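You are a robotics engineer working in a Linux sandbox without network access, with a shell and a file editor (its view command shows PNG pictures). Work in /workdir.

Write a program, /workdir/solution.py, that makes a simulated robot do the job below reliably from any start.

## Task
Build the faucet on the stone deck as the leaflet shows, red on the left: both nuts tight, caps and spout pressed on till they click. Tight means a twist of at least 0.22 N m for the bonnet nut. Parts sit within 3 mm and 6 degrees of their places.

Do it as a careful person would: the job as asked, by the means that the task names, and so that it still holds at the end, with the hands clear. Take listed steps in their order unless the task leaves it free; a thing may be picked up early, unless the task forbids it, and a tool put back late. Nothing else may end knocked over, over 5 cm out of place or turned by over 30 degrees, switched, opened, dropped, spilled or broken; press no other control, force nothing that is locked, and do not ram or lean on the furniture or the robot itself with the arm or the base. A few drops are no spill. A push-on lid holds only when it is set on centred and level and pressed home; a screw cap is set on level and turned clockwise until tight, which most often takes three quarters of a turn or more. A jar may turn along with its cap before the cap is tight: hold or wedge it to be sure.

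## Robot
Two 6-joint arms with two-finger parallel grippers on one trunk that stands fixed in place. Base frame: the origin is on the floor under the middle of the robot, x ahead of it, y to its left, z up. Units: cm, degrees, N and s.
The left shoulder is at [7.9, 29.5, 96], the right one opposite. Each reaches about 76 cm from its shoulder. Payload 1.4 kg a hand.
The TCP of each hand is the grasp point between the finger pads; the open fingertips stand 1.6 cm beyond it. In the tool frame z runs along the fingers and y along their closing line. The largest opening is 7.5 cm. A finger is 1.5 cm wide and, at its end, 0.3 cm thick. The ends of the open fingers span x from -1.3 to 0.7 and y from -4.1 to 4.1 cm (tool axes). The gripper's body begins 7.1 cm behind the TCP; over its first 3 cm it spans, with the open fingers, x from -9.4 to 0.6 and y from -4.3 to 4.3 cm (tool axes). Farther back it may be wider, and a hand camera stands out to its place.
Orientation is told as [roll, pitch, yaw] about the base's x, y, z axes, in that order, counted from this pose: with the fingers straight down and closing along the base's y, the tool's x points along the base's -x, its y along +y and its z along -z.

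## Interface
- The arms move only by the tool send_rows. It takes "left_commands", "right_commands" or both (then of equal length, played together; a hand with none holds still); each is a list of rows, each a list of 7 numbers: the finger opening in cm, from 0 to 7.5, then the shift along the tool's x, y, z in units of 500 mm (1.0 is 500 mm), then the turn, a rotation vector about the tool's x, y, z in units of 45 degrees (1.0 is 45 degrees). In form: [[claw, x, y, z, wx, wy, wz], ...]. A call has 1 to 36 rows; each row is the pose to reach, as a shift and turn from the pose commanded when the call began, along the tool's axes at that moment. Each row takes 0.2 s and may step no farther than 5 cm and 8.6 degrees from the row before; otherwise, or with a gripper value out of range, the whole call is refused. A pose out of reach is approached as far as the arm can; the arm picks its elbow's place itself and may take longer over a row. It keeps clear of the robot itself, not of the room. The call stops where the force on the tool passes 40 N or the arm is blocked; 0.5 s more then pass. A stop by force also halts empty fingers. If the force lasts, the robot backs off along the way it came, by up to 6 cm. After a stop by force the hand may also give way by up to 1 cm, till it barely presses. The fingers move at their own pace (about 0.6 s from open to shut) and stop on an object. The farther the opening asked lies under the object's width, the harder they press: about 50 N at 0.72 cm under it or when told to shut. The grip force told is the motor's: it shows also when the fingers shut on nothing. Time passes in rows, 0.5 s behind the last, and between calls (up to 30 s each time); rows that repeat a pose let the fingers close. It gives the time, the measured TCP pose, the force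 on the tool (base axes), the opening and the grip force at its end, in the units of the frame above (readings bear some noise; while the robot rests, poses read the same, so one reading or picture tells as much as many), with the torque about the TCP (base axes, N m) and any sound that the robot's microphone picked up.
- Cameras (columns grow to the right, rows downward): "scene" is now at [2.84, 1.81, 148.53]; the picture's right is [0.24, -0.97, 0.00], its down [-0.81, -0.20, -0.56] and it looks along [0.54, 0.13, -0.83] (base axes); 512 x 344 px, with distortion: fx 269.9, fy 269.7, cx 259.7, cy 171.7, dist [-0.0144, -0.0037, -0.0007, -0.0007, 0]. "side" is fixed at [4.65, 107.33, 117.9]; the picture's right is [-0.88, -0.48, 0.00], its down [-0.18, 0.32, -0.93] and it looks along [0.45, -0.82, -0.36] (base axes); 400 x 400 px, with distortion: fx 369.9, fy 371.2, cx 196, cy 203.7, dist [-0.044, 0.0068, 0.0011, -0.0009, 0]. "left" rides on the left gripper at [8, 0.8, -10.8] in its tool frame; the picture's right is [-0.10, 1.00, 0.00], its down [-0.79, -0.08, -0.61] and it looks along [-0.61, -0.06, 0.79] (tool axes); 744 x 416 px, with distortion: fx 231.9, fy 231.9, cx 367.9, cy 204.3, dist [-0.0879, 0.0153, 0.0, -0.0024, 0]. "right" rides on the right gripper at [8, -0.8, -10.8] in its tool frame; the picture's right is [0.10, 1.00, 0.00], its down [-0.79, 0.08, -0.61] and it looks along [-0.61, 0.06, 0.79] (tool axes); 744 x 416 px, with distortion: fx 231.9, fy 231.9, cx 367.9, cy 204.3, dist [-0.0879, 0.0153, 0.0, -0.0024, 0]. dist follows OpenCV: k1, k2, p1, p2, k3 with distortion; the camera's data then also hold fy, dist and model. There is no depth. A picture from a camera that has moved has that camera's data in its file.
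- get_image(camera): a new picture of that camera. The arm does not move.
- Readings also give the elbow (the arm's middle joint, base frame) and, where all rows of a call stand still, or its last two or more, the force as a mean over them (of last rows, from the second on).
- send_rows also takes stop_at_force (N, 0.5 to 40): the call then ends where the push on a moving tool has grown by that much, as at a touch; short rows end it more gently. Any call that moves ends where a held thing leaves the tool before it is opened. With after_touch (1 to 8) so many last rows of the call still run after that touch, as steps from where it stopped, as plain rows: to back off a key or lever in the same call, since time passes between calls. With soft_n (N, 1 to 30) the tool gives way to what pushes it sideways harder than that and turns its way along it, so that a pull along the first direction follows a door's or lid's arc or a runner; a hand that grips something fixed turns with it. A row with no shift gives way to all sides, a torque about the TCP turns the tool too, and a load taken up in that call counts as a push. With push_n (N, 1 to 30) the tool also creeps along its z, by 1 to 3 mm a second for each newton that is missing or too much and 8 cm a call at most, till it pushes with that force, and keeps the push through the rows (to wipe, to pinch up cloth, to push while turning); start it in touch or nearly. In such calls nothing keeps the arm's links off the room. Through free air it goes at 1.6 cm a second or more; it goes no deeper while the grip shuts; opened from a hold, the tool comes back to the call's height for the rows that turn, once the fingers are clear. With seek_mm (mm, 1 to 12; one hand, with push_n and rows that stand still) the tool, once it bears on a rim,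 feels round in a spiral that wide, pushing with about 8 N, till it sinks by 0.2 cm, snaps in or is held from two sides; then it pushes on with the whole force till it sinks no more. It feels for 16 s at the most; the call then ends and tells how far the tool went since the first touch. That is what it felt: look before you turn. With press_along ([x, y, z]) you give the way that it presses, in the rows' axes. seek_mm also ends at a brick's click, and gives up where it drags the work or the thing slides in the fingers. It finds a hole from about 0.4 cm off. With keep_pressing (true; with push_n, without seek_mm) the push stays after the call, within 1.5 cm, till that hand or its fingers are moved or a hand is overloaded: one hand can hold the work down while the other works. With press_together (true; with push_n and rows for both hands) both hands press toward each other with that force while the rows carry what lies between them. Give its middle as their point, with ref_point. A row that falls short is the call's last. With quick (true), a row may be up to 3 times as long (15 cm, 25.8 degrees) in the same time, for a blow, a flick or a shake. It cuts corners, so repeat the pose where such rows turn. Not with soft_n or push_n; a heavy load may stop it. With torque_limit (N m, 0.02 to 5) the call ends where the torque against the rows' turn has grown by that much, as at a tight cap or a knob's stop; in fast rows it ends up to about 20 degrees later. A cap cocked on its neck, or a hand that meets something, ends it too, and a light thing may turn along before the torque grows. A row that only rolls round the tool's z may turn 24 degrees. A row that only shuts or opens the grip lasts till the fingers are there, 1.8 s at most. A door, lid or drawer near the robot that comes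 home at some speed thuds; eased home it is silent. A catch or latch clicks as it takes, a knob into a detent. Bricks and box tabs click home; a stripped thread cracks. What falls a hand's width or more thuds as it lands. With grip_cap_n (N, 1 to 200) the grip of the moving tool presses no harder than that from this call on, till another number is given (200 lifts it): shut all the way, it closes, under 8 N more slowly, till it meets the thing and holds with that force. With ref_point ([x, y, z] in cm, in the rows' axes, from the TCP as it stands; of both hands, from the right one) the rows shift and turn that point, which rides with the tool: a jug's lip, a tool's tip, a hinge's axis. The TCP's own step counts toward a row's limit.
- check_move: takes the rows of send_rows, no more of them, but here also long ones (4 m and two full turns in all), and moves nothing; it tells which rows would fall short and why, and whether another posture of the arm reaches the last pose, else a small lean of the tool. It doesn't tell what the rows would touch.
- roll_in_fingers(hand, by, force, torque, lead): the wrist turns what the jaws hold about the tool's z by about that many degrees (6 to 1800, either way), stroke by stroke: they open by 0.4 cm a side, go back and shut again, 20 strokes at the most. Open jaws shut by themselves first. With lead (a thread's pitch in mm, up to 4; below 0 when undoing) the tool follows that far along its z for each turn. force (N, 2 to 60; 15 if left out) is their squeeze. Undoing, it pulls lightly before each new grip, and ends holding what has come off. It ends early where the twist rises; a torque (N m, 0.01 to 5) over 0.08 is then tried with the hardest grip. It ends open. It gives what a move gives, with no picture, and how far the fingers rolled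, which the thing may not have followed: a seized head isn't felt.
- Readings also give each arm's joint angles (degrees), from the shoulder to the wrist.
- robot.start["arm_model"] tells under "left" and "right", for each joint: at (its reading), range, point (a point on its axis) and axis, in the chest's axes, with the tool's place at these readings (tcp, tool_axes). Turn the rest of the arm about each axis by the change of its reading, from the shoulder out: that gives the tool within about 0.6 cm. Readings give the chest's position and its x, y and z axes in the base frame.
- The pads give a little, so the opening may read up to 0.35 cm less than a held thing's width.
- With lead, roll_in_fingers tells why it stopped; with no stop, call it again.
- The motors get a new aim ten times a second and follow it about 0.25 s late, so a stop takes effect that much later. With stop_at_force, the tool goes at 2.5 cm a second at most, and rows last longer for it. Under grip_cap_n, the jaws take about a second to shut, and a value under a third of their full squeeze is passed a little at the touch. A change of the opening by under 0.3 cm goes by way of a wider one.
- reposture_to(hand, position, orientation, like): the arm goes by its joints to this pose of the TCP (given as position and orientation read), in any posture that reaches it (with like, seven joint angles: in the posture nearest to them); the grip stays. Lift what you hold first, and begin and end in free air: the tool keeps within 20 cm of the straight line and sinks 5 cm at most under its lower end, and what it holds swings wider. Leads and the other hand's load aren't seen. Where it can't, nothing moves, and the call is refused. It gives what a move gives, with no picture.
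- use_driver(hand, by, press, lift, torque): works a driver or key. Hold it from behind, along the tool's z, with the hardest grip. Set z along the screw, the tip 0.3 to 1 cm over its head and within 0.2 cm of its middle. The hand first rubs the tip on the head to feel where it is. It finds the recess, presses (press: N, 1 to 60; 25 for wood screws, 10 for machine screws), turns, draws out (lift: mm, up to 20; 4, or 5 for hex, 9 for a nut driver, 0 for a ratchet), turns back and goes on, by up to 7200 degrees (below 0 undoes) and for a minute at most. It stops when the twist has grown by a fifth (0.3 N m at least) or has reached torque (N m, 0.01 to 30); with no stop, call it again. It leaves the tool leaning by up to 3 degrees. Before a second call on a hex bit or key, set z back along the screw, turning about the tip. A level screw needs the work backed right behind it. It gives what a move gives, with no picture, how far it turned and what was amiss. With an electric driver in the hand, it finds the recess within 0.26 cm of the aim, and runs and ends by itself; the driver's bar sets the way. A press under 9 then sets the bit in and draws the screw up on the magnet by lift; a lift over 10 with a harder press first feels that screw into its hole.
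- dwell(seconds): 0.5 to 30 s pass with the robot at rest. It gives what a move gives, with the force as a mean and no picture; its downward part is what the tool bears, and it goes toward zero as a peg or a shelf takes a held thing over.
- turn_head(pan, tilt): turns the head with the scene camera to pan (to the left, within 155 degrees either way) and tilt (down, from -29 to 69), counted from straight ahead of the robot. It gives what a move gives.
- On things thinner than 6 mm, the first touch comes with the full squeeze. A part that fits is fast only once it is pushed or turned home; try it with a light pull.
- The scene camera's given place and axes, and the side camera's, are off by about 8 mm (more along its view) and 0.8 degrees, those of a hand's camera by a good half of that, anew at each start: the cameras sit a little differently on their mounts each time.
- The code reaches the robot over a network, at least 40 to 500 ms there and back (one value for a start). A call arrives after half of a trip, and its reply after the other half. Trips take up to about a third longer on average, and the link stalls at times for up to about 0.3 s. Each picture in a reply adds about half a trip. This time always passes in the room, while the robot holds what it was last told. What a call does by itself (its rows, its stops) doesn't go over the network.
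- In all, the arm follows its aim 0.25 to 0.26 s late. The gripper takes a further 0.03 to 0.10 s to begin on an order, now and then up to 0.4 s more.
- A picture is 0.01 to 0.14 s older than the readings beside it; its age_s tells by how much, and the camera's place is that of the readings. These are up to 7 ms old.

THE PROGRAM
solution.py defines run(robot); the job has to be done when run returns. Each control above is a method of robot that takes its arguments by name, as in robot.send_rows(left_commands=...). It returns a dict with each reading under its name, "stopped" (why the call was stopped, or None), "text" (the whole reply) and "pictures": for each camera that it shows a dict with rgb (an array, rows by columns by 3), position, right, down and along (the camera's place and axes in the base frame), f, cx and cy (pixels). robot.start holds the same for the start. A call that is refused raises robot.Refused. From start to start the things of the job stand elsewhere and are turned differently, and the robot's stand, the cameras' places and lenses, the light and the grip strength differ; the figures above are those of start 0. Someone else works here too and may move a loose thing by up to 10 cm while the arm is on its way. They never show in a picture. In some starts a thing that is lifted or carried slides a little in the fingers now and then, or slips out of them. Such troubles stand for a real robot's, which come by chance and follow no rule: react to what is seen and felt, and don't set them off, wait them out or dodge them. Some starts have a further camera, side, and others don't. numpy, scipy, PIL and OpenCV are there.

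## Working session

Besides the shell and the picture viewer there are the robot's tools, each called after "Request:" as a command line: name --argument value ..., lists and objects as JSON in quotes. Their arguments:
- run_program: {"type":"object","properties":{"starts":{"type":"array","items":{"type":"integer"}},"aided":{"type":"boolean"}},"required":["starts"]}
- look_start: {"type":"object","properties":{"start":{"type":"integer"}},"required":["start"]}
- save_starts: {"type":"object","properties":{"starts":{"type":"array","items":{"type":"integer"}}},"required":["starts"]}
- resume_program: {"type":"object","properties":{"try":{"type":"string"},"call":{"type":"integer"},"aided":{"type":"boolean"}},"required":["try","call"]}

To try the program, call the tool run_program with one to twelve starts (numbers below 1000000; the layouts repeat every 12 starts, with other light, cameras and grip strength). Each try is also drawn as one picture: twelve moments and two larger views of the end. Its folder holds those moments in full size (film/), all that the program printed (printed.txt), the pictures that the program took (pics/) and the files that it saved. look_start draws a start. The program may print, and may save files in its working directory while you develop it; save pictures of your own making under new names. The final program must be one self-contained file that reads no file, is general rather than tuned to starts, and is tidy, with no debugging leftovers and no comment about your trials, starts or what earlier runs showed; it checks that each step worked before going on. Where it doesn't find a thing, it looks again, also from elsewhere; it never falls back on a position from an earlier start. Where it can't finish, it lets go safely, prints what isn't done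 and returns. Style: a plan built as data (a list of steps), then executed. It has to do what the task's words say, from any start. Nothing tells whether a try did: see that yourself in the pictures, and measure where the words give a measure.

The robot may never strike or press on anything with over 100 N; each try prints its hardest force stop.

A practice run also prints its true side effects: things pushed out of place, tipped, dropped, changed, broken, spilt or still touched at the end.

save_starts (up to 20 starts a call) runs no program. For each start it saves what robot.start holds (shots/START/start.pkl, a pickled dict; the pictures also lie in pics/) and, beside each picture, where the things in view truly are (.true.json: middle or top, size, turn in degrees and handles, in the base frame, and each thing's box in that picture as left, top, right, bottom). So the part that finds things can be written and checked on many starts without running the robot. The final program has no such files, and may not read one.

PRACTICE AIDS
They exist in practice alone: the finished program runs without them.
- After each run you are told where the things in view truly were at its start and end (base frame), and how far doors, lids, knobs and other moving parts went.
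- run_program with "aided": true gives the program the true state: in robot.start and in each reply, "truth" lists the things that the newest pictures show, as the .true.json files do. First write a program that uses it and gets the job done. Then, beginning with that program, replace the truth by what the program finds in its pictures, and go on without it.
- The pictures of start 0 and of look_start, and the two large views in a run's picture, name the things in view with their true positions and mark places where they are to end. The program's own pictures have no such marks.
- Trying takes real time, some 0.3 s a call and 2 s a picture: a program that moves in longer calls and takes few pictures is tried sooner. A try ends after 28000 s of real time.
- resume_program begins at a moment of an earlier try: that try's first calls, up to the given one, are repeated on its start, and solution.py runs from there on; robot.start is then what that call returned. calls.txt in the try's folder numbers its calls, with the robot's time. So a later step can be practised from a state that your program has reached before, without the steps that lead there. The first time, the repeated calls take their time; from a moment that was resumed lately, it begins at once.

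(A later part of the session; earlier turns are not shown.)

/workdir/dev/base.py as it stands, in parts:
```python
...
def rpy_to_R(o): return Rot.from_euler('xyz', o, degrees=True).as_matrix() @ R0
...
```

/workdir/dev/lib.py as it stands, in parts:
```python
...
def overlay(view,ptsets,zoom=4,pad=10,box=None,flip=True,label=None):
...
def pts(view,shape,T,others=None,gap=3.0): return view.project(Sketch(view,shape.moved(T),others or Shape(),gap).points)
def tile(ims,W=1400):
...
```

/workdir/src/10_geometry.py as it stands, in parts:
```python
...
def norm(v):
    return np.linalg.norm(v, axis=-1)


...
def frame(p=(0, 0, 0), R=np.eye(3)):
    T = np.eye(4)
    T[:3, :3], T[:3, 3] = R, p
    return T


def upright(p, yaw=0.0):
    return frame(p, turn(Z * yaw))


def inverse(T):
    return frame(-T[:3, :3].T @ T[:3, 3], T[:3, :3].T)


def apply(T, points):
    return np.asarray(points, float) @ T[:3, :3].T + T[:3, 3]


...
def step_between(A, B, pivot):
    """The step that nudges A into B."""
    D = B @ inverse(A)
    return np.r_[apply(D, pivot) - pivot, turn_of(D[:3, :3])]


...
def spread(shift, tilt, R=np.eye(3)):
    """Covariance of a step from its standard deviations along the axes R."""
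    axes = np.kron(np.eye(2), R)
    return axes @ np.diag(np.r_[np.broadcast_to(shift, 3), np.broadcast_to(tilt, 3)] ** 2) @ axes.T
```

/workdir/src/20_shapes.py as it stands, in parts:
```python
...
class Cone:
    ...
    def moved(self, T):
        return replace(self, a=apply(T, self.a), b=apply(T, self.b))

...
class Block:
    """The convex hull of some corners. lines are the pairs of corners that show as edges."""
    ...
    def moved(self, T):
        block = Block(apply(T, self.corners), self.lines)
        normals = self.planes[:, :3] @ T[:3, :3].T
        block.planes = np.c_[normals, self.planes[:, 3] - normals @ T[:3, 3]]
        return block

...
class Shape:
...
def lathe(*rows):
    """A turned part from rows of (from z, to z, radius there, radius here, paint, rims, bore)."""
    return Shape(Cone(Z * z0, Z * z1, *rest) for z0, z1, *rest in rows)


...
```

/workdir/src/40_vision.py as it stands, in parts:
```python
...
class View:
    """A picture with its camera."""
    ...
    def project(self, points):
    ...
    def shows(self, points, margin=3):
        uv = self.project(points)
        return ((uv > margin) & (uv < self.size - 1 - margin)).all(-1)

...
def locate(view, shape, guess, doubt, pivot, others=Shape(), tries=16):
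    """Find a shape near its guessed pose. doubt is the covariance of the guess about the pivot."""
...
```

View /workdir/v/a.png

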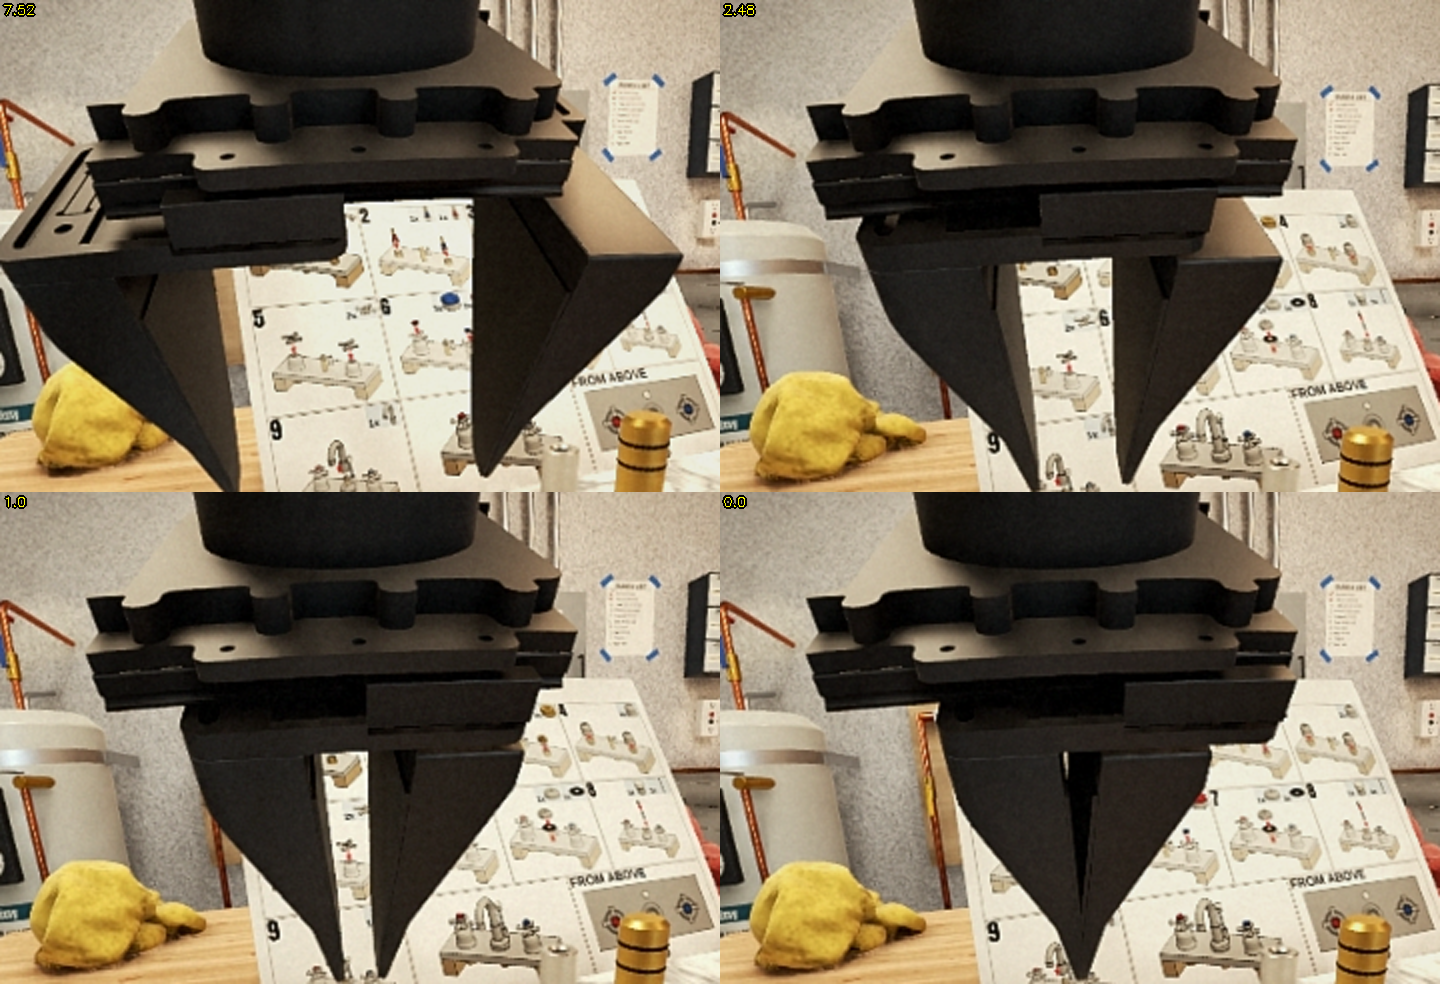

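```bash
cd /workdir; cat > dev/a8.py <<'EOF'
import sys; sys.path.insert(0,'dev')
from lib import *
from scipy.optimize import least_squares
log,_=pickle.load(open('runs/007_start10/log.pkl','rb'))
l=[l for l in log if l[0]=='gap'][0]; v=View(l[5]); H=frame(l[2],l[3]); print((inverse(H)@v.pose))
def uv(U,V): return np.array([549.5-(U+.5)/2,415.5-(V+.5)/2])
obs={'tip-':(-1,[(7.52,484,476),(2.48,407,483),(1.0,382,485)]),'out-':(-1,[(7.52,682,257),(2.48,561,260),(1.0,523,260)]),'in-':(-1,[(7.52,590,255),(2.48,460,260),(1.0,418,260)]),
'notch-':(-1,[(7.52,570,292),(2.48,447,298),(1.0,410,300)]),
'tip+':(1,[(7.52,233,494),(2.48,315,490),(1.0,341,488)]),'out+':(1,[(7.52,0,262),(2.48,137,252),(1.0,181,248)]),'knee+':(1,[(7.52,48,340),(2.48,175,332),(1.0,212,328)]),'rack+':(1,[(7.52,346,250),(2.48,482,250),(1.0,523,248)])}
for k,(s,o) in obs.items():
    r=least_squares(lambda p: np.concatenate([v.project(apply(H,p+[0,s*g/2,0]))-uv(U,V) for g,U,V in o]),np.zeros(3)); print(k,r.x,np.abs(r.fun).max())
ims=[]
for s in (0,2,6,9):
    d=pickle.load(open(f'shots/{s}/start.pkl','rb')); v=View(d['pictures']['side'])
    for side in('left','right'):
        import base
        H=frame(d[side+'_position'],base.rpy_to_R(d[side+'_orientation'])); sg=1 if side=='left' else -1
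        P=v.project(apply(H,[[0,0,0],[8,.8*sg,-10.8],[-4.4,0,-16.6],[-4.4,0,-24],[-9.4,0,-7.1],[0.6,0,-7.1]]))
        if v.shows(H[:3,3]) and norm(v.eye-H[:3,3])<85: ims.append(overlay(v,[P],3,22,flip=False))
cv2.imwrite('v/a.png',tile(ims,1500))
EOF
python3 dev/a8.py
```

```text
[[ -0.1   -0.79  -0.61   7.91]
 [  1.    -0.08  -0.06   0.77]
 [  0.    -0.61   0.79 -10.77]
 [  0.     0.     0.     1.  ]]
tip- [ 0.69 -0.06  1.9 ] 0.45847638642692345
out- [ 0.74 -2.4  -5.95] 0.4728876038380463
in- [ 0.73 -0.44 -6.04] 0.5861693281876796
notch- [ 0.72 -0.34 -5.17] 0.1537506485137783
tip+ [0.83 0.27 1.58] 0.8600553861504068
out+ [ 0.43  2.74 -6.43] 1.0223929133105116
knee+ [ 0.82  2.5  -4.9 ] 0.7538677955063235
rack+ [ 0.52 -3.41 -6.12] 2.0825635869447296
```

View /workdir/v/a.png

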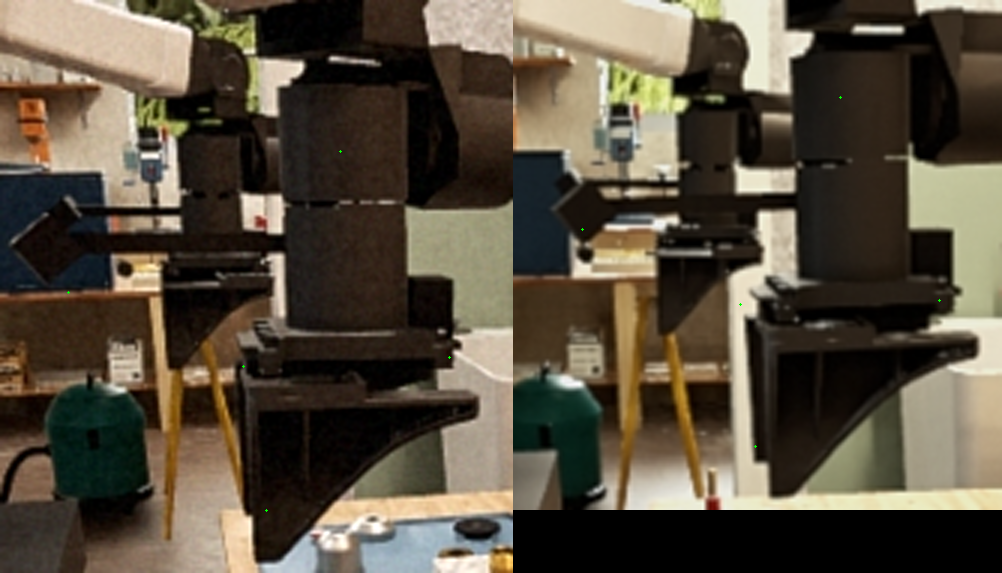

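```bash
cd /workdir; cat > src/30_things.py <<'EOF'


# ----------------------------------------------------------------------------------------------
# The things of the job. Each stands on its own origin with its axis along z.
# The deck's x runs to its back, its y to its left as seen from the front.
# ----------------------------------------------------------------------------------------------

BENCH_Z = 74.0
SLAB_TOP = 6.6
POSTS = {"hot": (-0.9, 10.2), "cold": (-0.9, -10.2), "shank": (-0.9, 0.0), "guide": (3.8, 0.0)}


def on_post(post, height):
    return frame((*POSTS[post], SLAB_TOP + height))


VALVE = lathe((0, 2.1, 1.4, 1.4, "brass", "fh", 1.0))
SLAB = box((-6.45, -15.95, SLAB_TOP - 1.9), (6.45, 15.95, SLAB_TOP - 0.05), shown=True)
DECK = (SLAB + box((-6, 11.5, 0), (6, 15.5, 4.6)) + box((-6, -15.5, 0), (6, -11.5, 4.6))
        + VALVE.moved(on_post("hot", 0)) + VALVE.moved(on_post("cold", 0))
        + lathe((0, 5.55, 0.8, 0.8, "brass", "f"), (5.55, 5.8, 0.8, 0.55, "", "h")).moved(on_post("shank", 0))
        + lathe((0, 3.1, 0.83, 0.83, "", "fh")).moved(on_post("guide", 0)))


def finger(side, gap):
    """One finger in the tool frame: its tip and its root."""
    tip = [(0.7, 0, 1.6), (0, 0, 1.6), (0.7, 0.3, 1.6), (0, 0.3, 1.6)]
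    waist = [(0.7, 0.15, -2.5), (-3.2, 0.15, -2.5), (0.7, 1.5, -2.5), (-3.2, 0.7, -2.5)]
    root = [(x, y, z) for x in (0.7, -8.8) for y in (0.35, 2.6) for z in (-4.9, -6.3)]
    return Shape(Block((np.array(corners) + (0, gap / 2, 0)) * (1, side, 1)) for corners in (tip + waist, waist + root))


def fingers(gap):
    return finger(1, gap) + finger(-1, gap)
EOF
cat > dev/a9.py <<'EOF'
import sys; sys.path.insert(0,'dev')
from lib import *
out=[];ims=[]
for run in ('007_start10','007_start6'):
  log,_=pickle.load(open(f'runs/{run}/log.pkl','rb'))
  for i,(name,side,p,R,q,pic,tr,gap,cp,cR,F) in enumerate(log):
    dk=[t for t in tr if t['name']=='faucet deck'][0]; T0=upright((*dk['centre'][:2],74),dk['yaw']+90)
    v=View(pic); H=frame(p,R); t=time.time(); oth=fingers(gap).moved(H)
    m=locate(v,DECK,T0,spread(0.6,2.5),v.eye,oth,tries=30)
    E=T0@inverse(m.pose); tc=inverse(v.pose)
    st=step_between(np.eye(4),E,v.eye); Rc=R.T
    print(run[-2:],i,name,side[0],q[[0,1,3,4,5,6]].round(0),'cam err(tool)',Rc@st[:3],Rc@st[3:],f'{m.score:.2f} {time.time()-t:.2f}')
    out.append((run,name,side,H,q,v.pose,T0,m.pose,m.score,m.spread,F))
    if i in(1,11,20,36) : ims.append(overlay(v,[pts(v,DECK,m.pose,oth)],1,box=(0,0,744,300),label=f'{i}'))
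pickle.dump(out,open('dev/deckfits.pkl','wb'))
cv2.imwrite('v/a.png',tile(ims,1500))
EOF
python3 dev/a9.py 2>&1 | cut -c1-150 | sed 's/  */ /g'
```

```text
10 0 pose r [39. 53. 40. 74. 97. 30.] cam err(tool) [-0.33 -1.1 -0.01] [1.43 2.69 1.61] 0.80 0.27
10 1 pose r [39. 54. 38. 73. 91. 1.] cam err(tool) [ 0.18 -1.06 -0. ] [0.07 2.99 1.62] 0.74 0.20
10 2 pose r [ 39. 53. 41. 73. 83. -29.] cam err(tool) [ 0.6 -0.83 -0.04] [-1.35 2.62 2.09] 0.72 0.22
10 3 pose r [ 42. 58. 37. 54. 108. 28.] cam err(tool) [ 0.1 -1.4 0.34] [1.58 3.01 0.44] 0.80 0.34
10 4 pose r [39. 58. 39. 48. 90. 1.] cam err(tool) [ 0.52 -1.24 0.01] [0. 3.67 1.44] 0.75 0.31
10 5 pose r [ 36. 58. 38. 54. 72. -28.] cam err(tool) [ 0.89 -0.97 -0.11] [-1.68 2.89 2.5 ] 0.76 0.27
10 6 pose r [ 45. 45. 70. 20. 117. 23.] cam err(tool) [ 0.37 -1.54 0.52] [ 1.22 2.75 -0.32] 0.79 0.36
10 7 pose r [39. 41. 79. 9. 90. 1.] cam err(tool) [ 0.8 -1.31 0.01] [0.06 3.6 1.22] 0.73 0.31
10 8 pose r [ 33. 45. 70. 19. 63. -23.] cam err(tool) [ 1.01 -1.03 -0.37] [-1.46 2.8 3.03] 0.76 0.26
10 9 pose l [ 3. 36. 70. 62. 83. -29.] cam err(tool) [-0.15 -0.3 -0.27] [-1.57 -0.81 0.87] 0.73 0.28
10 10 pose l [ 3. 36. 70. 60. 90. -1.] cam err(tool) [-0.1 -0.11 -0.21] [-0.92 -1.41 0.68] 0.77 0.32
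10 11 pose l [ 3. 37. 68. 62. 97. 29.] cam err(tool) [-0.1 -0.07 -0.15] [-0.23 -1.83 0.45] 0.68 0.37
10 12 pose l [ -1. 22. 98. 30. 72. -28.] cam err(tool) [-0.33 -0.29 -0.41] [-1.24 -0.3 0.93] 0.76 0.31
10 13 pose l [ 3. 19. 103. 24. 90. -0.] cam err(tool) [-0.15 -0.07 -0.33] [-0.72 -1.39 0.62] 0.81 0.33
10 14 pose l [ 8. 21. 98. 29. 108. 29.] cam err(tool) [-0.23 0.04 -0.35] [ 0.18 -1.81 0.21] 0.74 0.35
10 15 pose l [ -5. 14. 117. 4. 61. -25.] cam err(tool) [-0.38 -0.23 -0.42] [-1.07 -0.64 1.03] 0.79 0.31
10 16 pose l [ 3. 11. 123. -5. 90. -0.] cam err(tool) [-0.31 -0.11 -0.42] [-0.65 -1.34 0.46] 0.82 0.37
10 17 pose l [ 12. 14. 118. 2. 119. 25.] cam err(tool) [-0.32 -0.11 -0.49] [-0.2 -1.73 -0.12] 0.81 0.29
10 18 pose l [ 19. 48. 50. 69. 83. -28.] cam err(tool) [-0.21 -0.29 -0.24] [-1.57 -0.78 0.73] 0.74 0.24
10 19 pose l [19. 47. 52. 67. 90. -0.] cam err(tool) [-0.04 -0.31 -0.1 ] [-1.1 -1.42 0.67] 0.68 0.36
10 20 pose l [19. 48. 49. 69. 97. 29.] cam err(tool) [ 0.05 -0.24 -0.14] [-0.24 -1.95 0.57] 0.73 0.33
10 21 pose l [ 15. 30. 87. 34. 72. -28.] cam err(tool) [-0.36 -0.45 -0.26] [-1.3 -0.46 1.11] 0.78 0.29
10 22 pose l [18. 27. 92. 27. 89. -1.] cam err(tool) [-0.16 -0.28 -0.36] [-1.02 -1.26 0.56] 0.79 0.37
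10 23 pose l [ 22. 29. 87. 33. 108. 28.] cam err(tool) [-0.14 -0.21 -0.39] [-0.15 -1.88 0.23] 0.80 0.34
10 24 pose l [ 11. 21. 108. 6. 62. -25.] cam err(tool) [-0.49 -0.41 -0.32] [-1.08 -0.53 1.12] 0.77 0.30
10 25 pose l [ 18. 18. 115. -4. 89. -1.] cam err(tool) [-0.28 -0.38 -0.49] [-0.95 -1.33 0.56] 0.80 0.32
10 26 pose l [ 26. 21. 108. 4. 118. 24.] cam err(tool) [-0.26 -0.22 -0.52] [-0.1 -1.73 0.02] 0.85 0.40
10 27 back l [ 3. 22. 108. 15. 90. 0.] cam err(tool) [-0.19 -0.09 -0.37] [-0.97 -1.2 0.45] 0.82 0.42
10 28 back l [ 3. 22. 108. 14. 90. 0.] cam err(tool) [-0.2 -0.26 -0.37] [-0.73 -1.46 0.72] 0.84 0.40
10 29 back l [ 3. 22. 108. 14. 89. -1.] cam err(tool) [-0.23 -0.12 -0.37] [-0.71 -1.38 0.59] 0.84 0.41
10 30 back l [ 3. 22. 108. 14. 90. 0.] cam err(tool) [-0.21 -0.22 -0.36] [-0.77 -1.42 0.6 ] 0.83 0.41
10 31 back l [ 3. 22. 108. 16. 90. 0.] cam err(tool) [-0.23 -0.25 -0.43] [-0.85 -1.36 0.67] 0.81 0.40
10 32 back l [ 3. 22. 108. 14. 90. 0.] cam err(tool) [-0.14 -0.2 -0.3 ] [-0.79 -1.33 0.61] 0.83 0.41
10 33 gap l [ 3. 22. 108. 14. 90. 0.] cam err(tool) [-0.19 -0.15 -0.32] [-0.83 -1.19 0.54] 0.84 0.41
10 34 gap l [ 3. 22. 108. 15. 90. 0.] cam err(tool) [-0.18 -0.2 -0.36] [-0.83 -1.4 0.62] 0.83 0.40
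10 35 gap l [ 3. 22. 108. 15. 90. 0.] cam err(tool) [-0.18 -0.19 -0.35] [-0.84 -1.31 0.57] 0.81 0.41
10 36 gap l [ 3. 22. 108. 15. 90. 0.] cam err(tool) [-0.16 -0.16 -0.35] [-0.85 -1.38 0.53] 0.82 0.40
10 37 press l [ 11. 20. 115. 10. 94. 6.] cam err(tool) [-0.17 -0.3 -0.39] [-0.5 -1.72 0.7 ] 0.80 0.39
10 38 press l [ 12. 22. 116. 7. 94. 6.] cam err(tool) [-0.14 -0.27 -0.35] [-0.61 -1.74 0.62] 0.83 0.37
10 39 press l [ 12. 24. 118. 4. 94. 6.] cam err(tool) [-0.16 -0.24 -0.35] [-0.59 -1.8 0.54] 0.82 0.35
10 40 press l [ 12. 26. 118. 1. 95. 6.] cam err(tool) [-0.34 -0.33 -0.52] [-0.62 -2.01 0.58] 0.79 0.38
t6 0 pose r [31. 53. 39. 74. 97. 29.] cam err(tool) [-0.4 -0.01 0.36] [ 0.54 -0.55 -0.6 ] 0.77 0.29
t6 1 pose r [31. 55. 36. 73. 91. 1.] cam err(tool) [-0.48 -0.02 0.36] [ 0.93 -0.3 -0.64] 0.68 0.28
t6 2 pose r [ 31. 54. 39. 74. 83. -29.] cam err(tool) [-0.68 -0.16 0.43] [ 0.65 0.43 -0.58] 0.67 0.27
t6 3 pose r [ 35. 44. 63. 43. 108. 28.] cam err(tool) [-0.43 -0.12 0.18] [ 0.85 -0.12 -0.73] 0.81 0.38
t6 4 pose r [31. 41. 70. 35. 91. 0.] cam err(tool) [-0.44 -0.03 0.25] [ 0.77 0.24 -0.85] 0.73 0.33
t6 5 pose r [ 28. 44. 63. 42. 72. -28.] cam err(tool) [-0.65 -0.18 0.2 ] [ 0.4 0.61 -0.68] 0.67 0.28
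t6 6 pose r [ 38. 33. 90. 12. 117. 24.] cam err(tool) [-0.47 -0.15 0.05] [ 0.82 -0.06 -0.89] 0.82 0.40
t6 7 pose r [31. 29. 97. 2. 90. 1.] cam err(tool) [-0.47 -0.03 0.08] [ 0.86 0.48 -0.87] 0.74 0.34
t6 8 pose r [ 25. 33. 90. 11. 63. -24.] cam err(tool) [-0.62 -0.18 0.2 ] [ 0.41 0.54 -0.7 ] 0.74 0.28
t6 9 pose l [ 14. 49. 48. 70. 83. -29.] cam err(tool) [ 0.58 0.56 -0.12] [0.13 1.17 0.28] 0.73 0.30
t6 10 pose l [14. 48. 50. 68. 89. -1.] cam err(tool) [ 0.39 0.47 -0.28] [-0.22 1.62 0.53] 0.78 0.34
t6 11 pose l [14. 48. 49. 70. 97. 29.] cam err(tool) [ 0.35 0.34 -0.25] [-0.82 1.29 0.64] 0.72 0.38
t6 12 pose l [ 10. 30. 86. 34. 72. -28.] cam err(tool) [0.81 0.44 0. ] [0.17 1.11 0.27] 0.68 0.32
t6 13 pose l [14. 28. 91. 28. 89. -1.] cam err(tool) [ 0.61 0.6 -0.24] [-0.39 1.64 0.36] 0.77 0.36
t6 14 pose l [ 18. 30. 86. 33. 108. 28.] cam err(tool) [ 0.48 0.5 -0.15] [-0.81 1.16 0.75] 0.81 0.40
t6 15 pose l [ 7. 22. 107. 6. 62. -24.] cam err(tool) [ 0.74 0.42 -0.22] [ 0.19 1.4 -0.23] 0.67 0.34
t6 16 pose l [ 14. 18. 114. -4. 89. -0.] cam err(tool) [ 0.66 0.65 -0.13] [-0.03 1.93 0.38] 0.81 0.40
t6 17 pose l [ 22. 22. 107. 5. 118. 25.] cam err(tool) [ 0.63 0.62 -0.02] [-0.57 1.09 1.07] 0.85 0.35
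t6 18 pose l [ 28. 54. 38. 74. 83. -29.] cam err(tool) [0.53 1.01 0.07] [0.35 1.54 0.31] 0.68 0.30
t6 19 pose l [28. 53. 40. 72. 89. -1.] cam err(tool) [ 0.55 0.65 -0.14] [-0.54 1.55 0.33] 0.69 0.36
t6 20 pose l [28. 55. 37. 75. 97. 29.] cam err(tool) [ 0.47 0.45 -0.19] [-1.05 0.97 0.52] 0.79 0.32
t6 21 pose l [ 24. 41. 69. 41. 72. -28.] cam err(tool) [-0.22 0.51 -0.56] [ 0.17 4.15 -0.04] 0.69 0.30
t6 22 pose l [28. 37. 76. 33. 89. -0.] cam err(tool) [0.55 1.07 0.3 ] [0.68 1.79 1.07] 0.61 0.39
t6 23 pose l [ 31. 40. 70. 40. 108. 28.] cam err(tool) [ 0.57 0.66 -0.05] [-0.89 1.13 0.92] 0.79 0.36
t6 24 pose l [ 21. 30. 94. 10. 63. -24.] cam err(tool) [ 0.3 0.44 -0.42] [-0.17 2.68 0.52] 0.65 0.29
t6 25 pose l [ 28. 27. 102. 0. 89. -0.] cam err(tool) [0.68 0.96 0.19] [0.76 2.28 0.94] 0.67 0.34
t6 26 pose l [ 35. 30. 95. 9. 117. 24.] cam err(tool) [ 0.76 0.49 -0.13] [-1.47 1.12 1.2 ] 0.76 0.39
t6 27 back l [14. 30. 96. 20. 90. -0.] cam err(tool) [ 0.62 0.65 -0.19] [-0.42 1.72 0.28] 0.80 0.41
t6 28 back l [14. 30. 97. 18. 90. 0.] cam err(tool) [ 0.61 0.43 -0.18] [-0.18 1.4 0.56] 0.78 0.38
t6 29 back l [14. 30. 97. 18. 90. -0.] cam err(tool) [ 0.61 0.57 -0.21] [-0.17 1.48 0.38] 0.79 0.39
t6 30 back l [14. 30. 96. 19. 91. 0.] cam err(tool) [ 0.64 0.48 -0.09] [-0.23 1.54 0.51] 0.79 0.39
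t6 31 back l [14. 30. 96. 19. 91. 0.] cam err(tool) [ 0.59 0.49 -0.22] [-0.25 1.4 0.49] 0.78 0.40
t6 32 back l [14. 30. 97. 18. 91. 0.] cam err(tool) [ 0.65 0.49 -0.12] [-0.24 1.58 0.49] 0.78 0.39
t6 33 gap l [14. 30. 97. 18. 90. 0.] cam err(tool) [ 0.63 0.43 -0.18] [-0.25 1.63 0.52] 0.78 0.41
t6 34 gap l [14. 30. 97. 18. 90. 0.] cam err(tool) [ 0.63 0.53 -0.19] [-0.28 1.6 0.47] 0.77 0.39
t6 35 gap l [14. 30. 97. 18. 90. 0.] cam err(tool) [ 0.62 0.51 -0.19] [-0.25 1.59 0.48] 0.78 0.40
t6 36 gap l [14. 30. 97. 18. 90. 0.] cam err(tool) [ 0.61 0.45 -0.16] [-0.25 1.6 0.47] 0.77 0.38
t6 37 press l [ 22. 29. 103. 14. 94. 6.] cam err(tool) [ 0.57 0.63 -0.25] [-0.29 1.68 0.59] 0.77 0.38
t6 38 press l [ 22. 30. 104. 11. 94. 6.] cam err(tool) [ 0.59 0.6 -0.25] [-0.31 1.5 0.63] 0.82 0.37
t6 39 press l [ 22. 32. 105. 9. 94. 6.] cam err(tool) [ 0.5 0.62 -0.33] [-0.23 1.53 0.63] 0.80 0.35
t6 40 press l [ 22. 32. 106. 8. 94. 6.] cam err(tool) [ 0.11 0.62 -0.71] [-0.21 0.57 0.66] 0.80 0.35
```

```bash
cd /workdir && ls && ls src dev runs && cat src/10_geometry.py src/20_shapes.py src/30_things.py
```

```text
dev
pics
runs
shots
solution.py
src
start0
v
dev:
a1.py
a2.py
a3.py
a4.py
a5.py
a6.py
a7.py
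a8.py
a9.py
base.py
cal.py
deckfits.pkl
lib.py
vis.py

runs:
002_start1
003_start5
004_start1
005_start1
006_start1
007_start10
007_start6

src:
10_geometry.py
20_shapes.py
30_things.py
40_vision.py
import itertools
import math
from dataclasses import dataclass, field, replace
from functools import cached_property

import cv2
import numpy as np
from scipy.spatial import ConvexHull
from scipy.spatial.transform import Rotation

cv2.setNumThreads(1)

# ----------------------------------------------------------------------------------------------
# Geometry. Lengths are in cm, angles in degrees, poses are 4 x 4 matrices.
# ----------------------------------------------------------------------------------------------

X, Y, Z = np.eye(3)


def norm(v):
    return np.linalg.norm(v, axis=-1)


def unit(v):
    v = np.asarray(v, float)
    return v / np.maximum(norm(v), 1e-9)[..., None]


def wrap(angle, period=360.0):
    return (angle + period / 2) % period - period / 2


def angle_between(a, b):
    return math.degrees(math.acos(np.clip(unit(a) @ unit(b), -1, 1)))


def heading(v):
    return math.degrees(math.atan2(v[1], v[0]))


def turn(vector):
    return Rotation.from_rotvec(np.array(vector, float), degrees=True).as_matrix()


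def turn_of(R):
    return Rotation.from_matrix(R).as_rotvec(degrees=True)


def turn_onto(a, b):
    """The smallest rotation that takes direction a to direction b."""
    return turn(unit(np.cross(a, b)) * angle_between(a, b))


def frame(p=(0, 0, 0), R=np.eye(3)):
    T = np.eye(4)
    T[:3, :3], T[:3, 3] = R, p
    return T


def upright(p, yaw=0.0):
    return frame(p, turn(Z * yaw))


def inverse(T):
    return frame(-T[:3, :3].T @ T[:3, 3], T[:3, :3].T)


def apply(T, points):
    return np.asarray(points, float) @ T[:3, :3].T + T[:3, 3]


def shifted(T, shift):
    return frame(T[:3, 3] + shift, T[:3, :3])


def swung(T, R, pivot):
    return frame(pivot + R @ (T[:3, 3] - pivot), R @ T[:3, :3])


def nudged(T, step, pivot):
    """T turned by step[3:] about the pivot and shifted by step[:3]."""
    return shifted(swung(T, turn(step[3:]), pivot), step[:3])


def step_between(A, B, pivot):
    """The step that nudges A into B."""
    D = B @ inverse(A)
    return np.r_[apply(D, pivot) - pivot, turn_of(D[:3, :3])]


def step_jacobian(arms):
    """How points at these offsets from the pivot move with a step: n x 3 x 6."""
    spin = np.radians(np.cross(np.eye(3), arms[:, None])).transpose(0, 2, 1)
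    return np.concatenate([np.broadcast_to(np.eye(3), spin.shape), spin], axis=2)


def spread(shift, tilt, R=np.eye(3)):
    """Covariance of a step from its standard deviations along the axes R."""
    axes = np.kron(np.eye(2), R)
    return axes @ np.diag(np.r_[np.broadcast_to(shift, 3), np.broadcast_to(tilt, 3)] ** 2) @ axes.T


# ----------------------------------------------------------------------------------------------
# Shapes: cones and convex blocks, for finding things in pictures and for keeping clear of them.
# ----------------------------------------------------------------------------------------------

@dataclass
class Cone:
    """A cut cone from a to b. rims names the circles that show as edges: foot, head."""
    a: np.ndarray
    b: np.ndarray
    ra: float
    rb: float
    paint: str = ""
    rims: str = "fh"
    bore: float = 0.0

    def moved(self, T):
        return replace(self, a=apply(T, self.a), b=apply(T, self.b))

    def facing(self, eye):
        """The axis, the direction across it toward the eye, and the one across both."""
        axis = unit(self.b - self.a)
        to_eye = eye - self.a
        front = unit(to_eye - axis * (to_eye @ axis) + 1e-6 * np.roll(axis, 1))
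        return axis, front, np.cross(axis, front)

    def edges(self, eye, gap):
        """Points about gap apart on the rims and the outline, with the edges' directions."""
        axis, front, side = self.facing(eye)
        out = []
        for centre, radius, shown in ((self.a, self.ra, "f" in self.rims), (self.b, self.rb, "h" in self.rims),
                                      (self.b, self.bore, self.bore > 0)):
            if shown:
                phi = np.linspace(0, 2 * np.pi, 2 * max(3, round(np.pi * radius / gap)), endpoint=False)[:, None]
                out.append(np.c_[centre + radius * (np.cos(phi) * front + np.sin(phi) * side),
                                 np.cos(phi) * side - np.sin(phi) * front])
        length = norm(self.b - self.a)
        slope = (self.rb - self.ra) / length
        c = (self.ra + slope * ((eye - self.a) @ axis)) / max((eye - self.a) @ front, 1e-6)
        n = round(length / gap)
        if abs(c) < 0.98 and n:
            t = (np.arange(n)[:, None] + 0.5) / n * length
            for sign in (-1, 1):
                radial = c * front + sign * math.sqrt(1 - c * c) * side
                along = axis + slope * radial
                out.append(np.c_[self.a + self.ra * radial + t * along, np.tile(unit(along), (n, 1))])
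        return np.vstack(out) if out else np.zeros((0, 6))

    def patches(self, eye):
        """Points on the painted surfaces that face the eye, by paint."""
        axis, front, side = self.facing(eye)

        def ring(centre, radius, phi):
            return centre + radius * (np.cos(phi)[:, None] * front + np.sin(phi)[:, None] * side)

        around = np.linspace(0, 2 * np.pi, 6, endpoint=False)
        out = []
        if self.paint:
            for t in (0.3, 0.7):
                out.append((self.paint, ring(self.a + t * (self.b - self.a), self.ra + t * (self.rb - self.ra),
                                             np.array([-0.6, 0.0, 0.6]))))
            out.append((self.paint, ring(self.b, (self.rb + self.bore) / 2, around)))
        if self.bore and (eye - self.b) @ axis > 0.2 * norm(eye - self.b):
            out.append(("dark", ring(self.b, self.bore * 0.4, around)))
        return out


class Block:
    """The convex hull of some corners. lines are the pairs of corners that show as edges."""

    def __init__(self, corners, lines=()):
        self.corners, self.lines = np.array(corners, float), lines

    @cached_property
    def planes(self):
        return np.unique(ConvexHull(self.corners).equations.round(5), axis=0)

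    def moved(self, T):
        block = Block(apply(T, self.corners), self.lines)
        normals = self.planes[:, :3] @ T[:3, :3].T
        block.planes = np.c_[normals, self.planes[:, 3] - normals @ T[:3, 3]]
        return block

    def edges(self, eye, gap):
        out = [np.zeros((0, 6))]
        for i, j in self.lines:
            a, along = self.corners[i], self.corners[j] - self.corners[i]
            n = max(1, round(norm(along) / gap / 3))
            out.append(np.c_[a + (np.arange(n)[:, None] + 0.5) / n * along, np.tile(unit(along), (n, 1))])
        return np.vstack(out)

    def patches(self, eye):
        return []


class Shape:
    def __init__(self, pieces=()):
        self.pieces = list(pieces)

    def __add__(self, other):
        return Shape(self.pieces + other.pieces)

    def moved(self, T):
        return Shape(piece.moved(T) for piece in self.pieces)

    @cached_property
    def cones(self):
        rows = np.array([[*c.a, *c.b, c.ra, c.rb] for c in self.pieces if isinstance(c, Cone)]).reshape(-1, 8)
        length = norm(rows[:, 3:6] - rows[:, :3])
        return rows[:, :3], unit(rows[:, 3:6] - rows[:, :3]), length, rows[:, 6], (rows[:, 7] - rows[:, 6]) / length

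    @cached_property
    def blocks(self):
        return [piece.planes for piece in self.pieces if isinstance(piece, Block)]

    def distance(self, points):
        """Roughly how far each point lies outside the shape."""
        foot, axis, length, radius, slope = self.cones
        h = points @ axis.T - (foot * axis).sum(1)
        r2 = (points ** 2).sum(-1)[..., None] - 2 * points @ foot.T + (foot ** 2).sum(1) - h * h
        across = np.sqrt(np.maximum(r2, 0)) - radius - slope * np.clip(h, 0, length)
        along = np.maximum(-h, h - length)
        gap = np.where((across > 0) & (along > 0), np.hypot(across, along), np.maximum(across, along))
        gap = gap.min(-1, initial=99.0)
        for planes in self.blocks:
            gap = np.minimum(gap, (points @ planes[:, :3].T + planes[:, 3]).max(-1))
        return gap

    def hides(self, points, eye, skin=0.015):
        """Which of the points the shape hides from the eye."""
        ray = eye - points
        foot, axis, length, radius, slope = self.cones
        start = points[:, None] - foot
        h, dh = (start * axis).sum(-1), ray @ axis.T + 1e-9
        ends = np.sort([(skin - h) / dh, (length - skin - h) / dh], axis=0)
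        t0, t1 = np.maximum(ends[0], 0), np.minimum(ends[1], 1)
        r, dr = radius - skin + slope * h, slope * dh
        a = (ray ** 2).sum(-1)[:, None] - dh * dh - dr * dr
        b = (start * ray[:, None]).sum(-1) - h * dh - r * dr
        c = (start ** 2).sum(-1) - h * h - r * r
        t = np.stack([t0, t1, np.clip(-b / np.maximum(a, 1e-9), t0, t1)])
        hidden = (((a * t * t + 2 * b * t + c).min(0) < 0) & (t0 < t1)).any(1)
        for planes in self.blocks:
            rate = ray @ planes[:, :3].T + 1e-9
            t = -(points @ planes[:, :3].T + planes[:, 3] + skin) / rate
            hidden |= np.where(rate < 0, t, 0).max(1, initial=0) < np.where(rate > 0, t, 1).min(1, initial=1)
        return hidden


def lathe(*rows):
    """A turned part from rows of (from z, to z, radius there, radius here, paint, rims, bore)."""
    return Shape(Cone(Z * z0, Z * z1, *rest) for z0, z1, *rest in rows)


def box(lo, hi, shown=False):
    corners = list(itertools.product(*zip(lo, hi)))
    lines = [(i, i | bit) for i in range(8) for bit in (1, 2, 4) if shown and not i & bit]
    return Shape([Block(corners, lines)])


# ----------------------------------------------------------------------------------------------
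# The things of the job. Each stands on its own origin with its axis along z.
# The deck's x runs to its back, its y to its left as seen from the front.
# ----------------------------------------------------------------------------------------------

BENCH_Z = 74.0
SLAB_TOP = 6.6
POSTS = {"hot": (-0.9, 10.2), "cold": (-0.9, -10.2), "shank": (-0.9, 0.0), "guide": (3.8, 0.0)}


def on_post(post, height):
    return frame((*POSTS[post], SLAB_TOP + height))


VALVE = lathe((0, 2.1, 1.4, 1.4, "brass", "fh", 1.0))
SLAB = box((-6.45, -15.95, SLAB_TOP - 1.9), (6.45, 15.95, SLAB_TOP - 0.05), shown=True)
DECK = (SLAB + box((-6, 11.5, 0), (6, 15.5, 4.6)) + box((-6, -15.5, 0), (6, -11.5, 4.6))
        + VALVE.moved(on_post("hot", 0)) + VALVE.moved(on_post("cold", 0))
        + lathe((0, 5.55, 0.8, 0.8, "brass", "f"), (5.55, 5.8, 0.8, 0.55, "", "h")).moved(on_post("shank", 0))
        + lathe((0, 3.1, 0.83, 0.83, "", "fh")).moved(on_post("guide", 0)))


def finger(side, gap):
    """One finger in the tool frame: its tip and its root."""
    tip = [(0.7, 0, 1.6), (0, 0, 1.6), (0.7, 0.3, 1.6), (0, 0.3, 1.6)]
    waist = [(0.7, 0.15, -2.5), (-3.2, 0.15, -2.5), (0.7, 1.5, -2.5), (-3.2, 0.7, -2.5)]
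    root = [(x, y, z) for x in (0.7, -8.8) for y in (0.35, 2.6) for z in (-4.9, -6.3)]
    return Shape(Block((np.array(corners) + (0, gap / 2, 0)) * (1, side, 1)) for corners in (tip + waist, waist + root))


def fingers(gap):
    return finger(1, gap) + finger(-1, gap)
```

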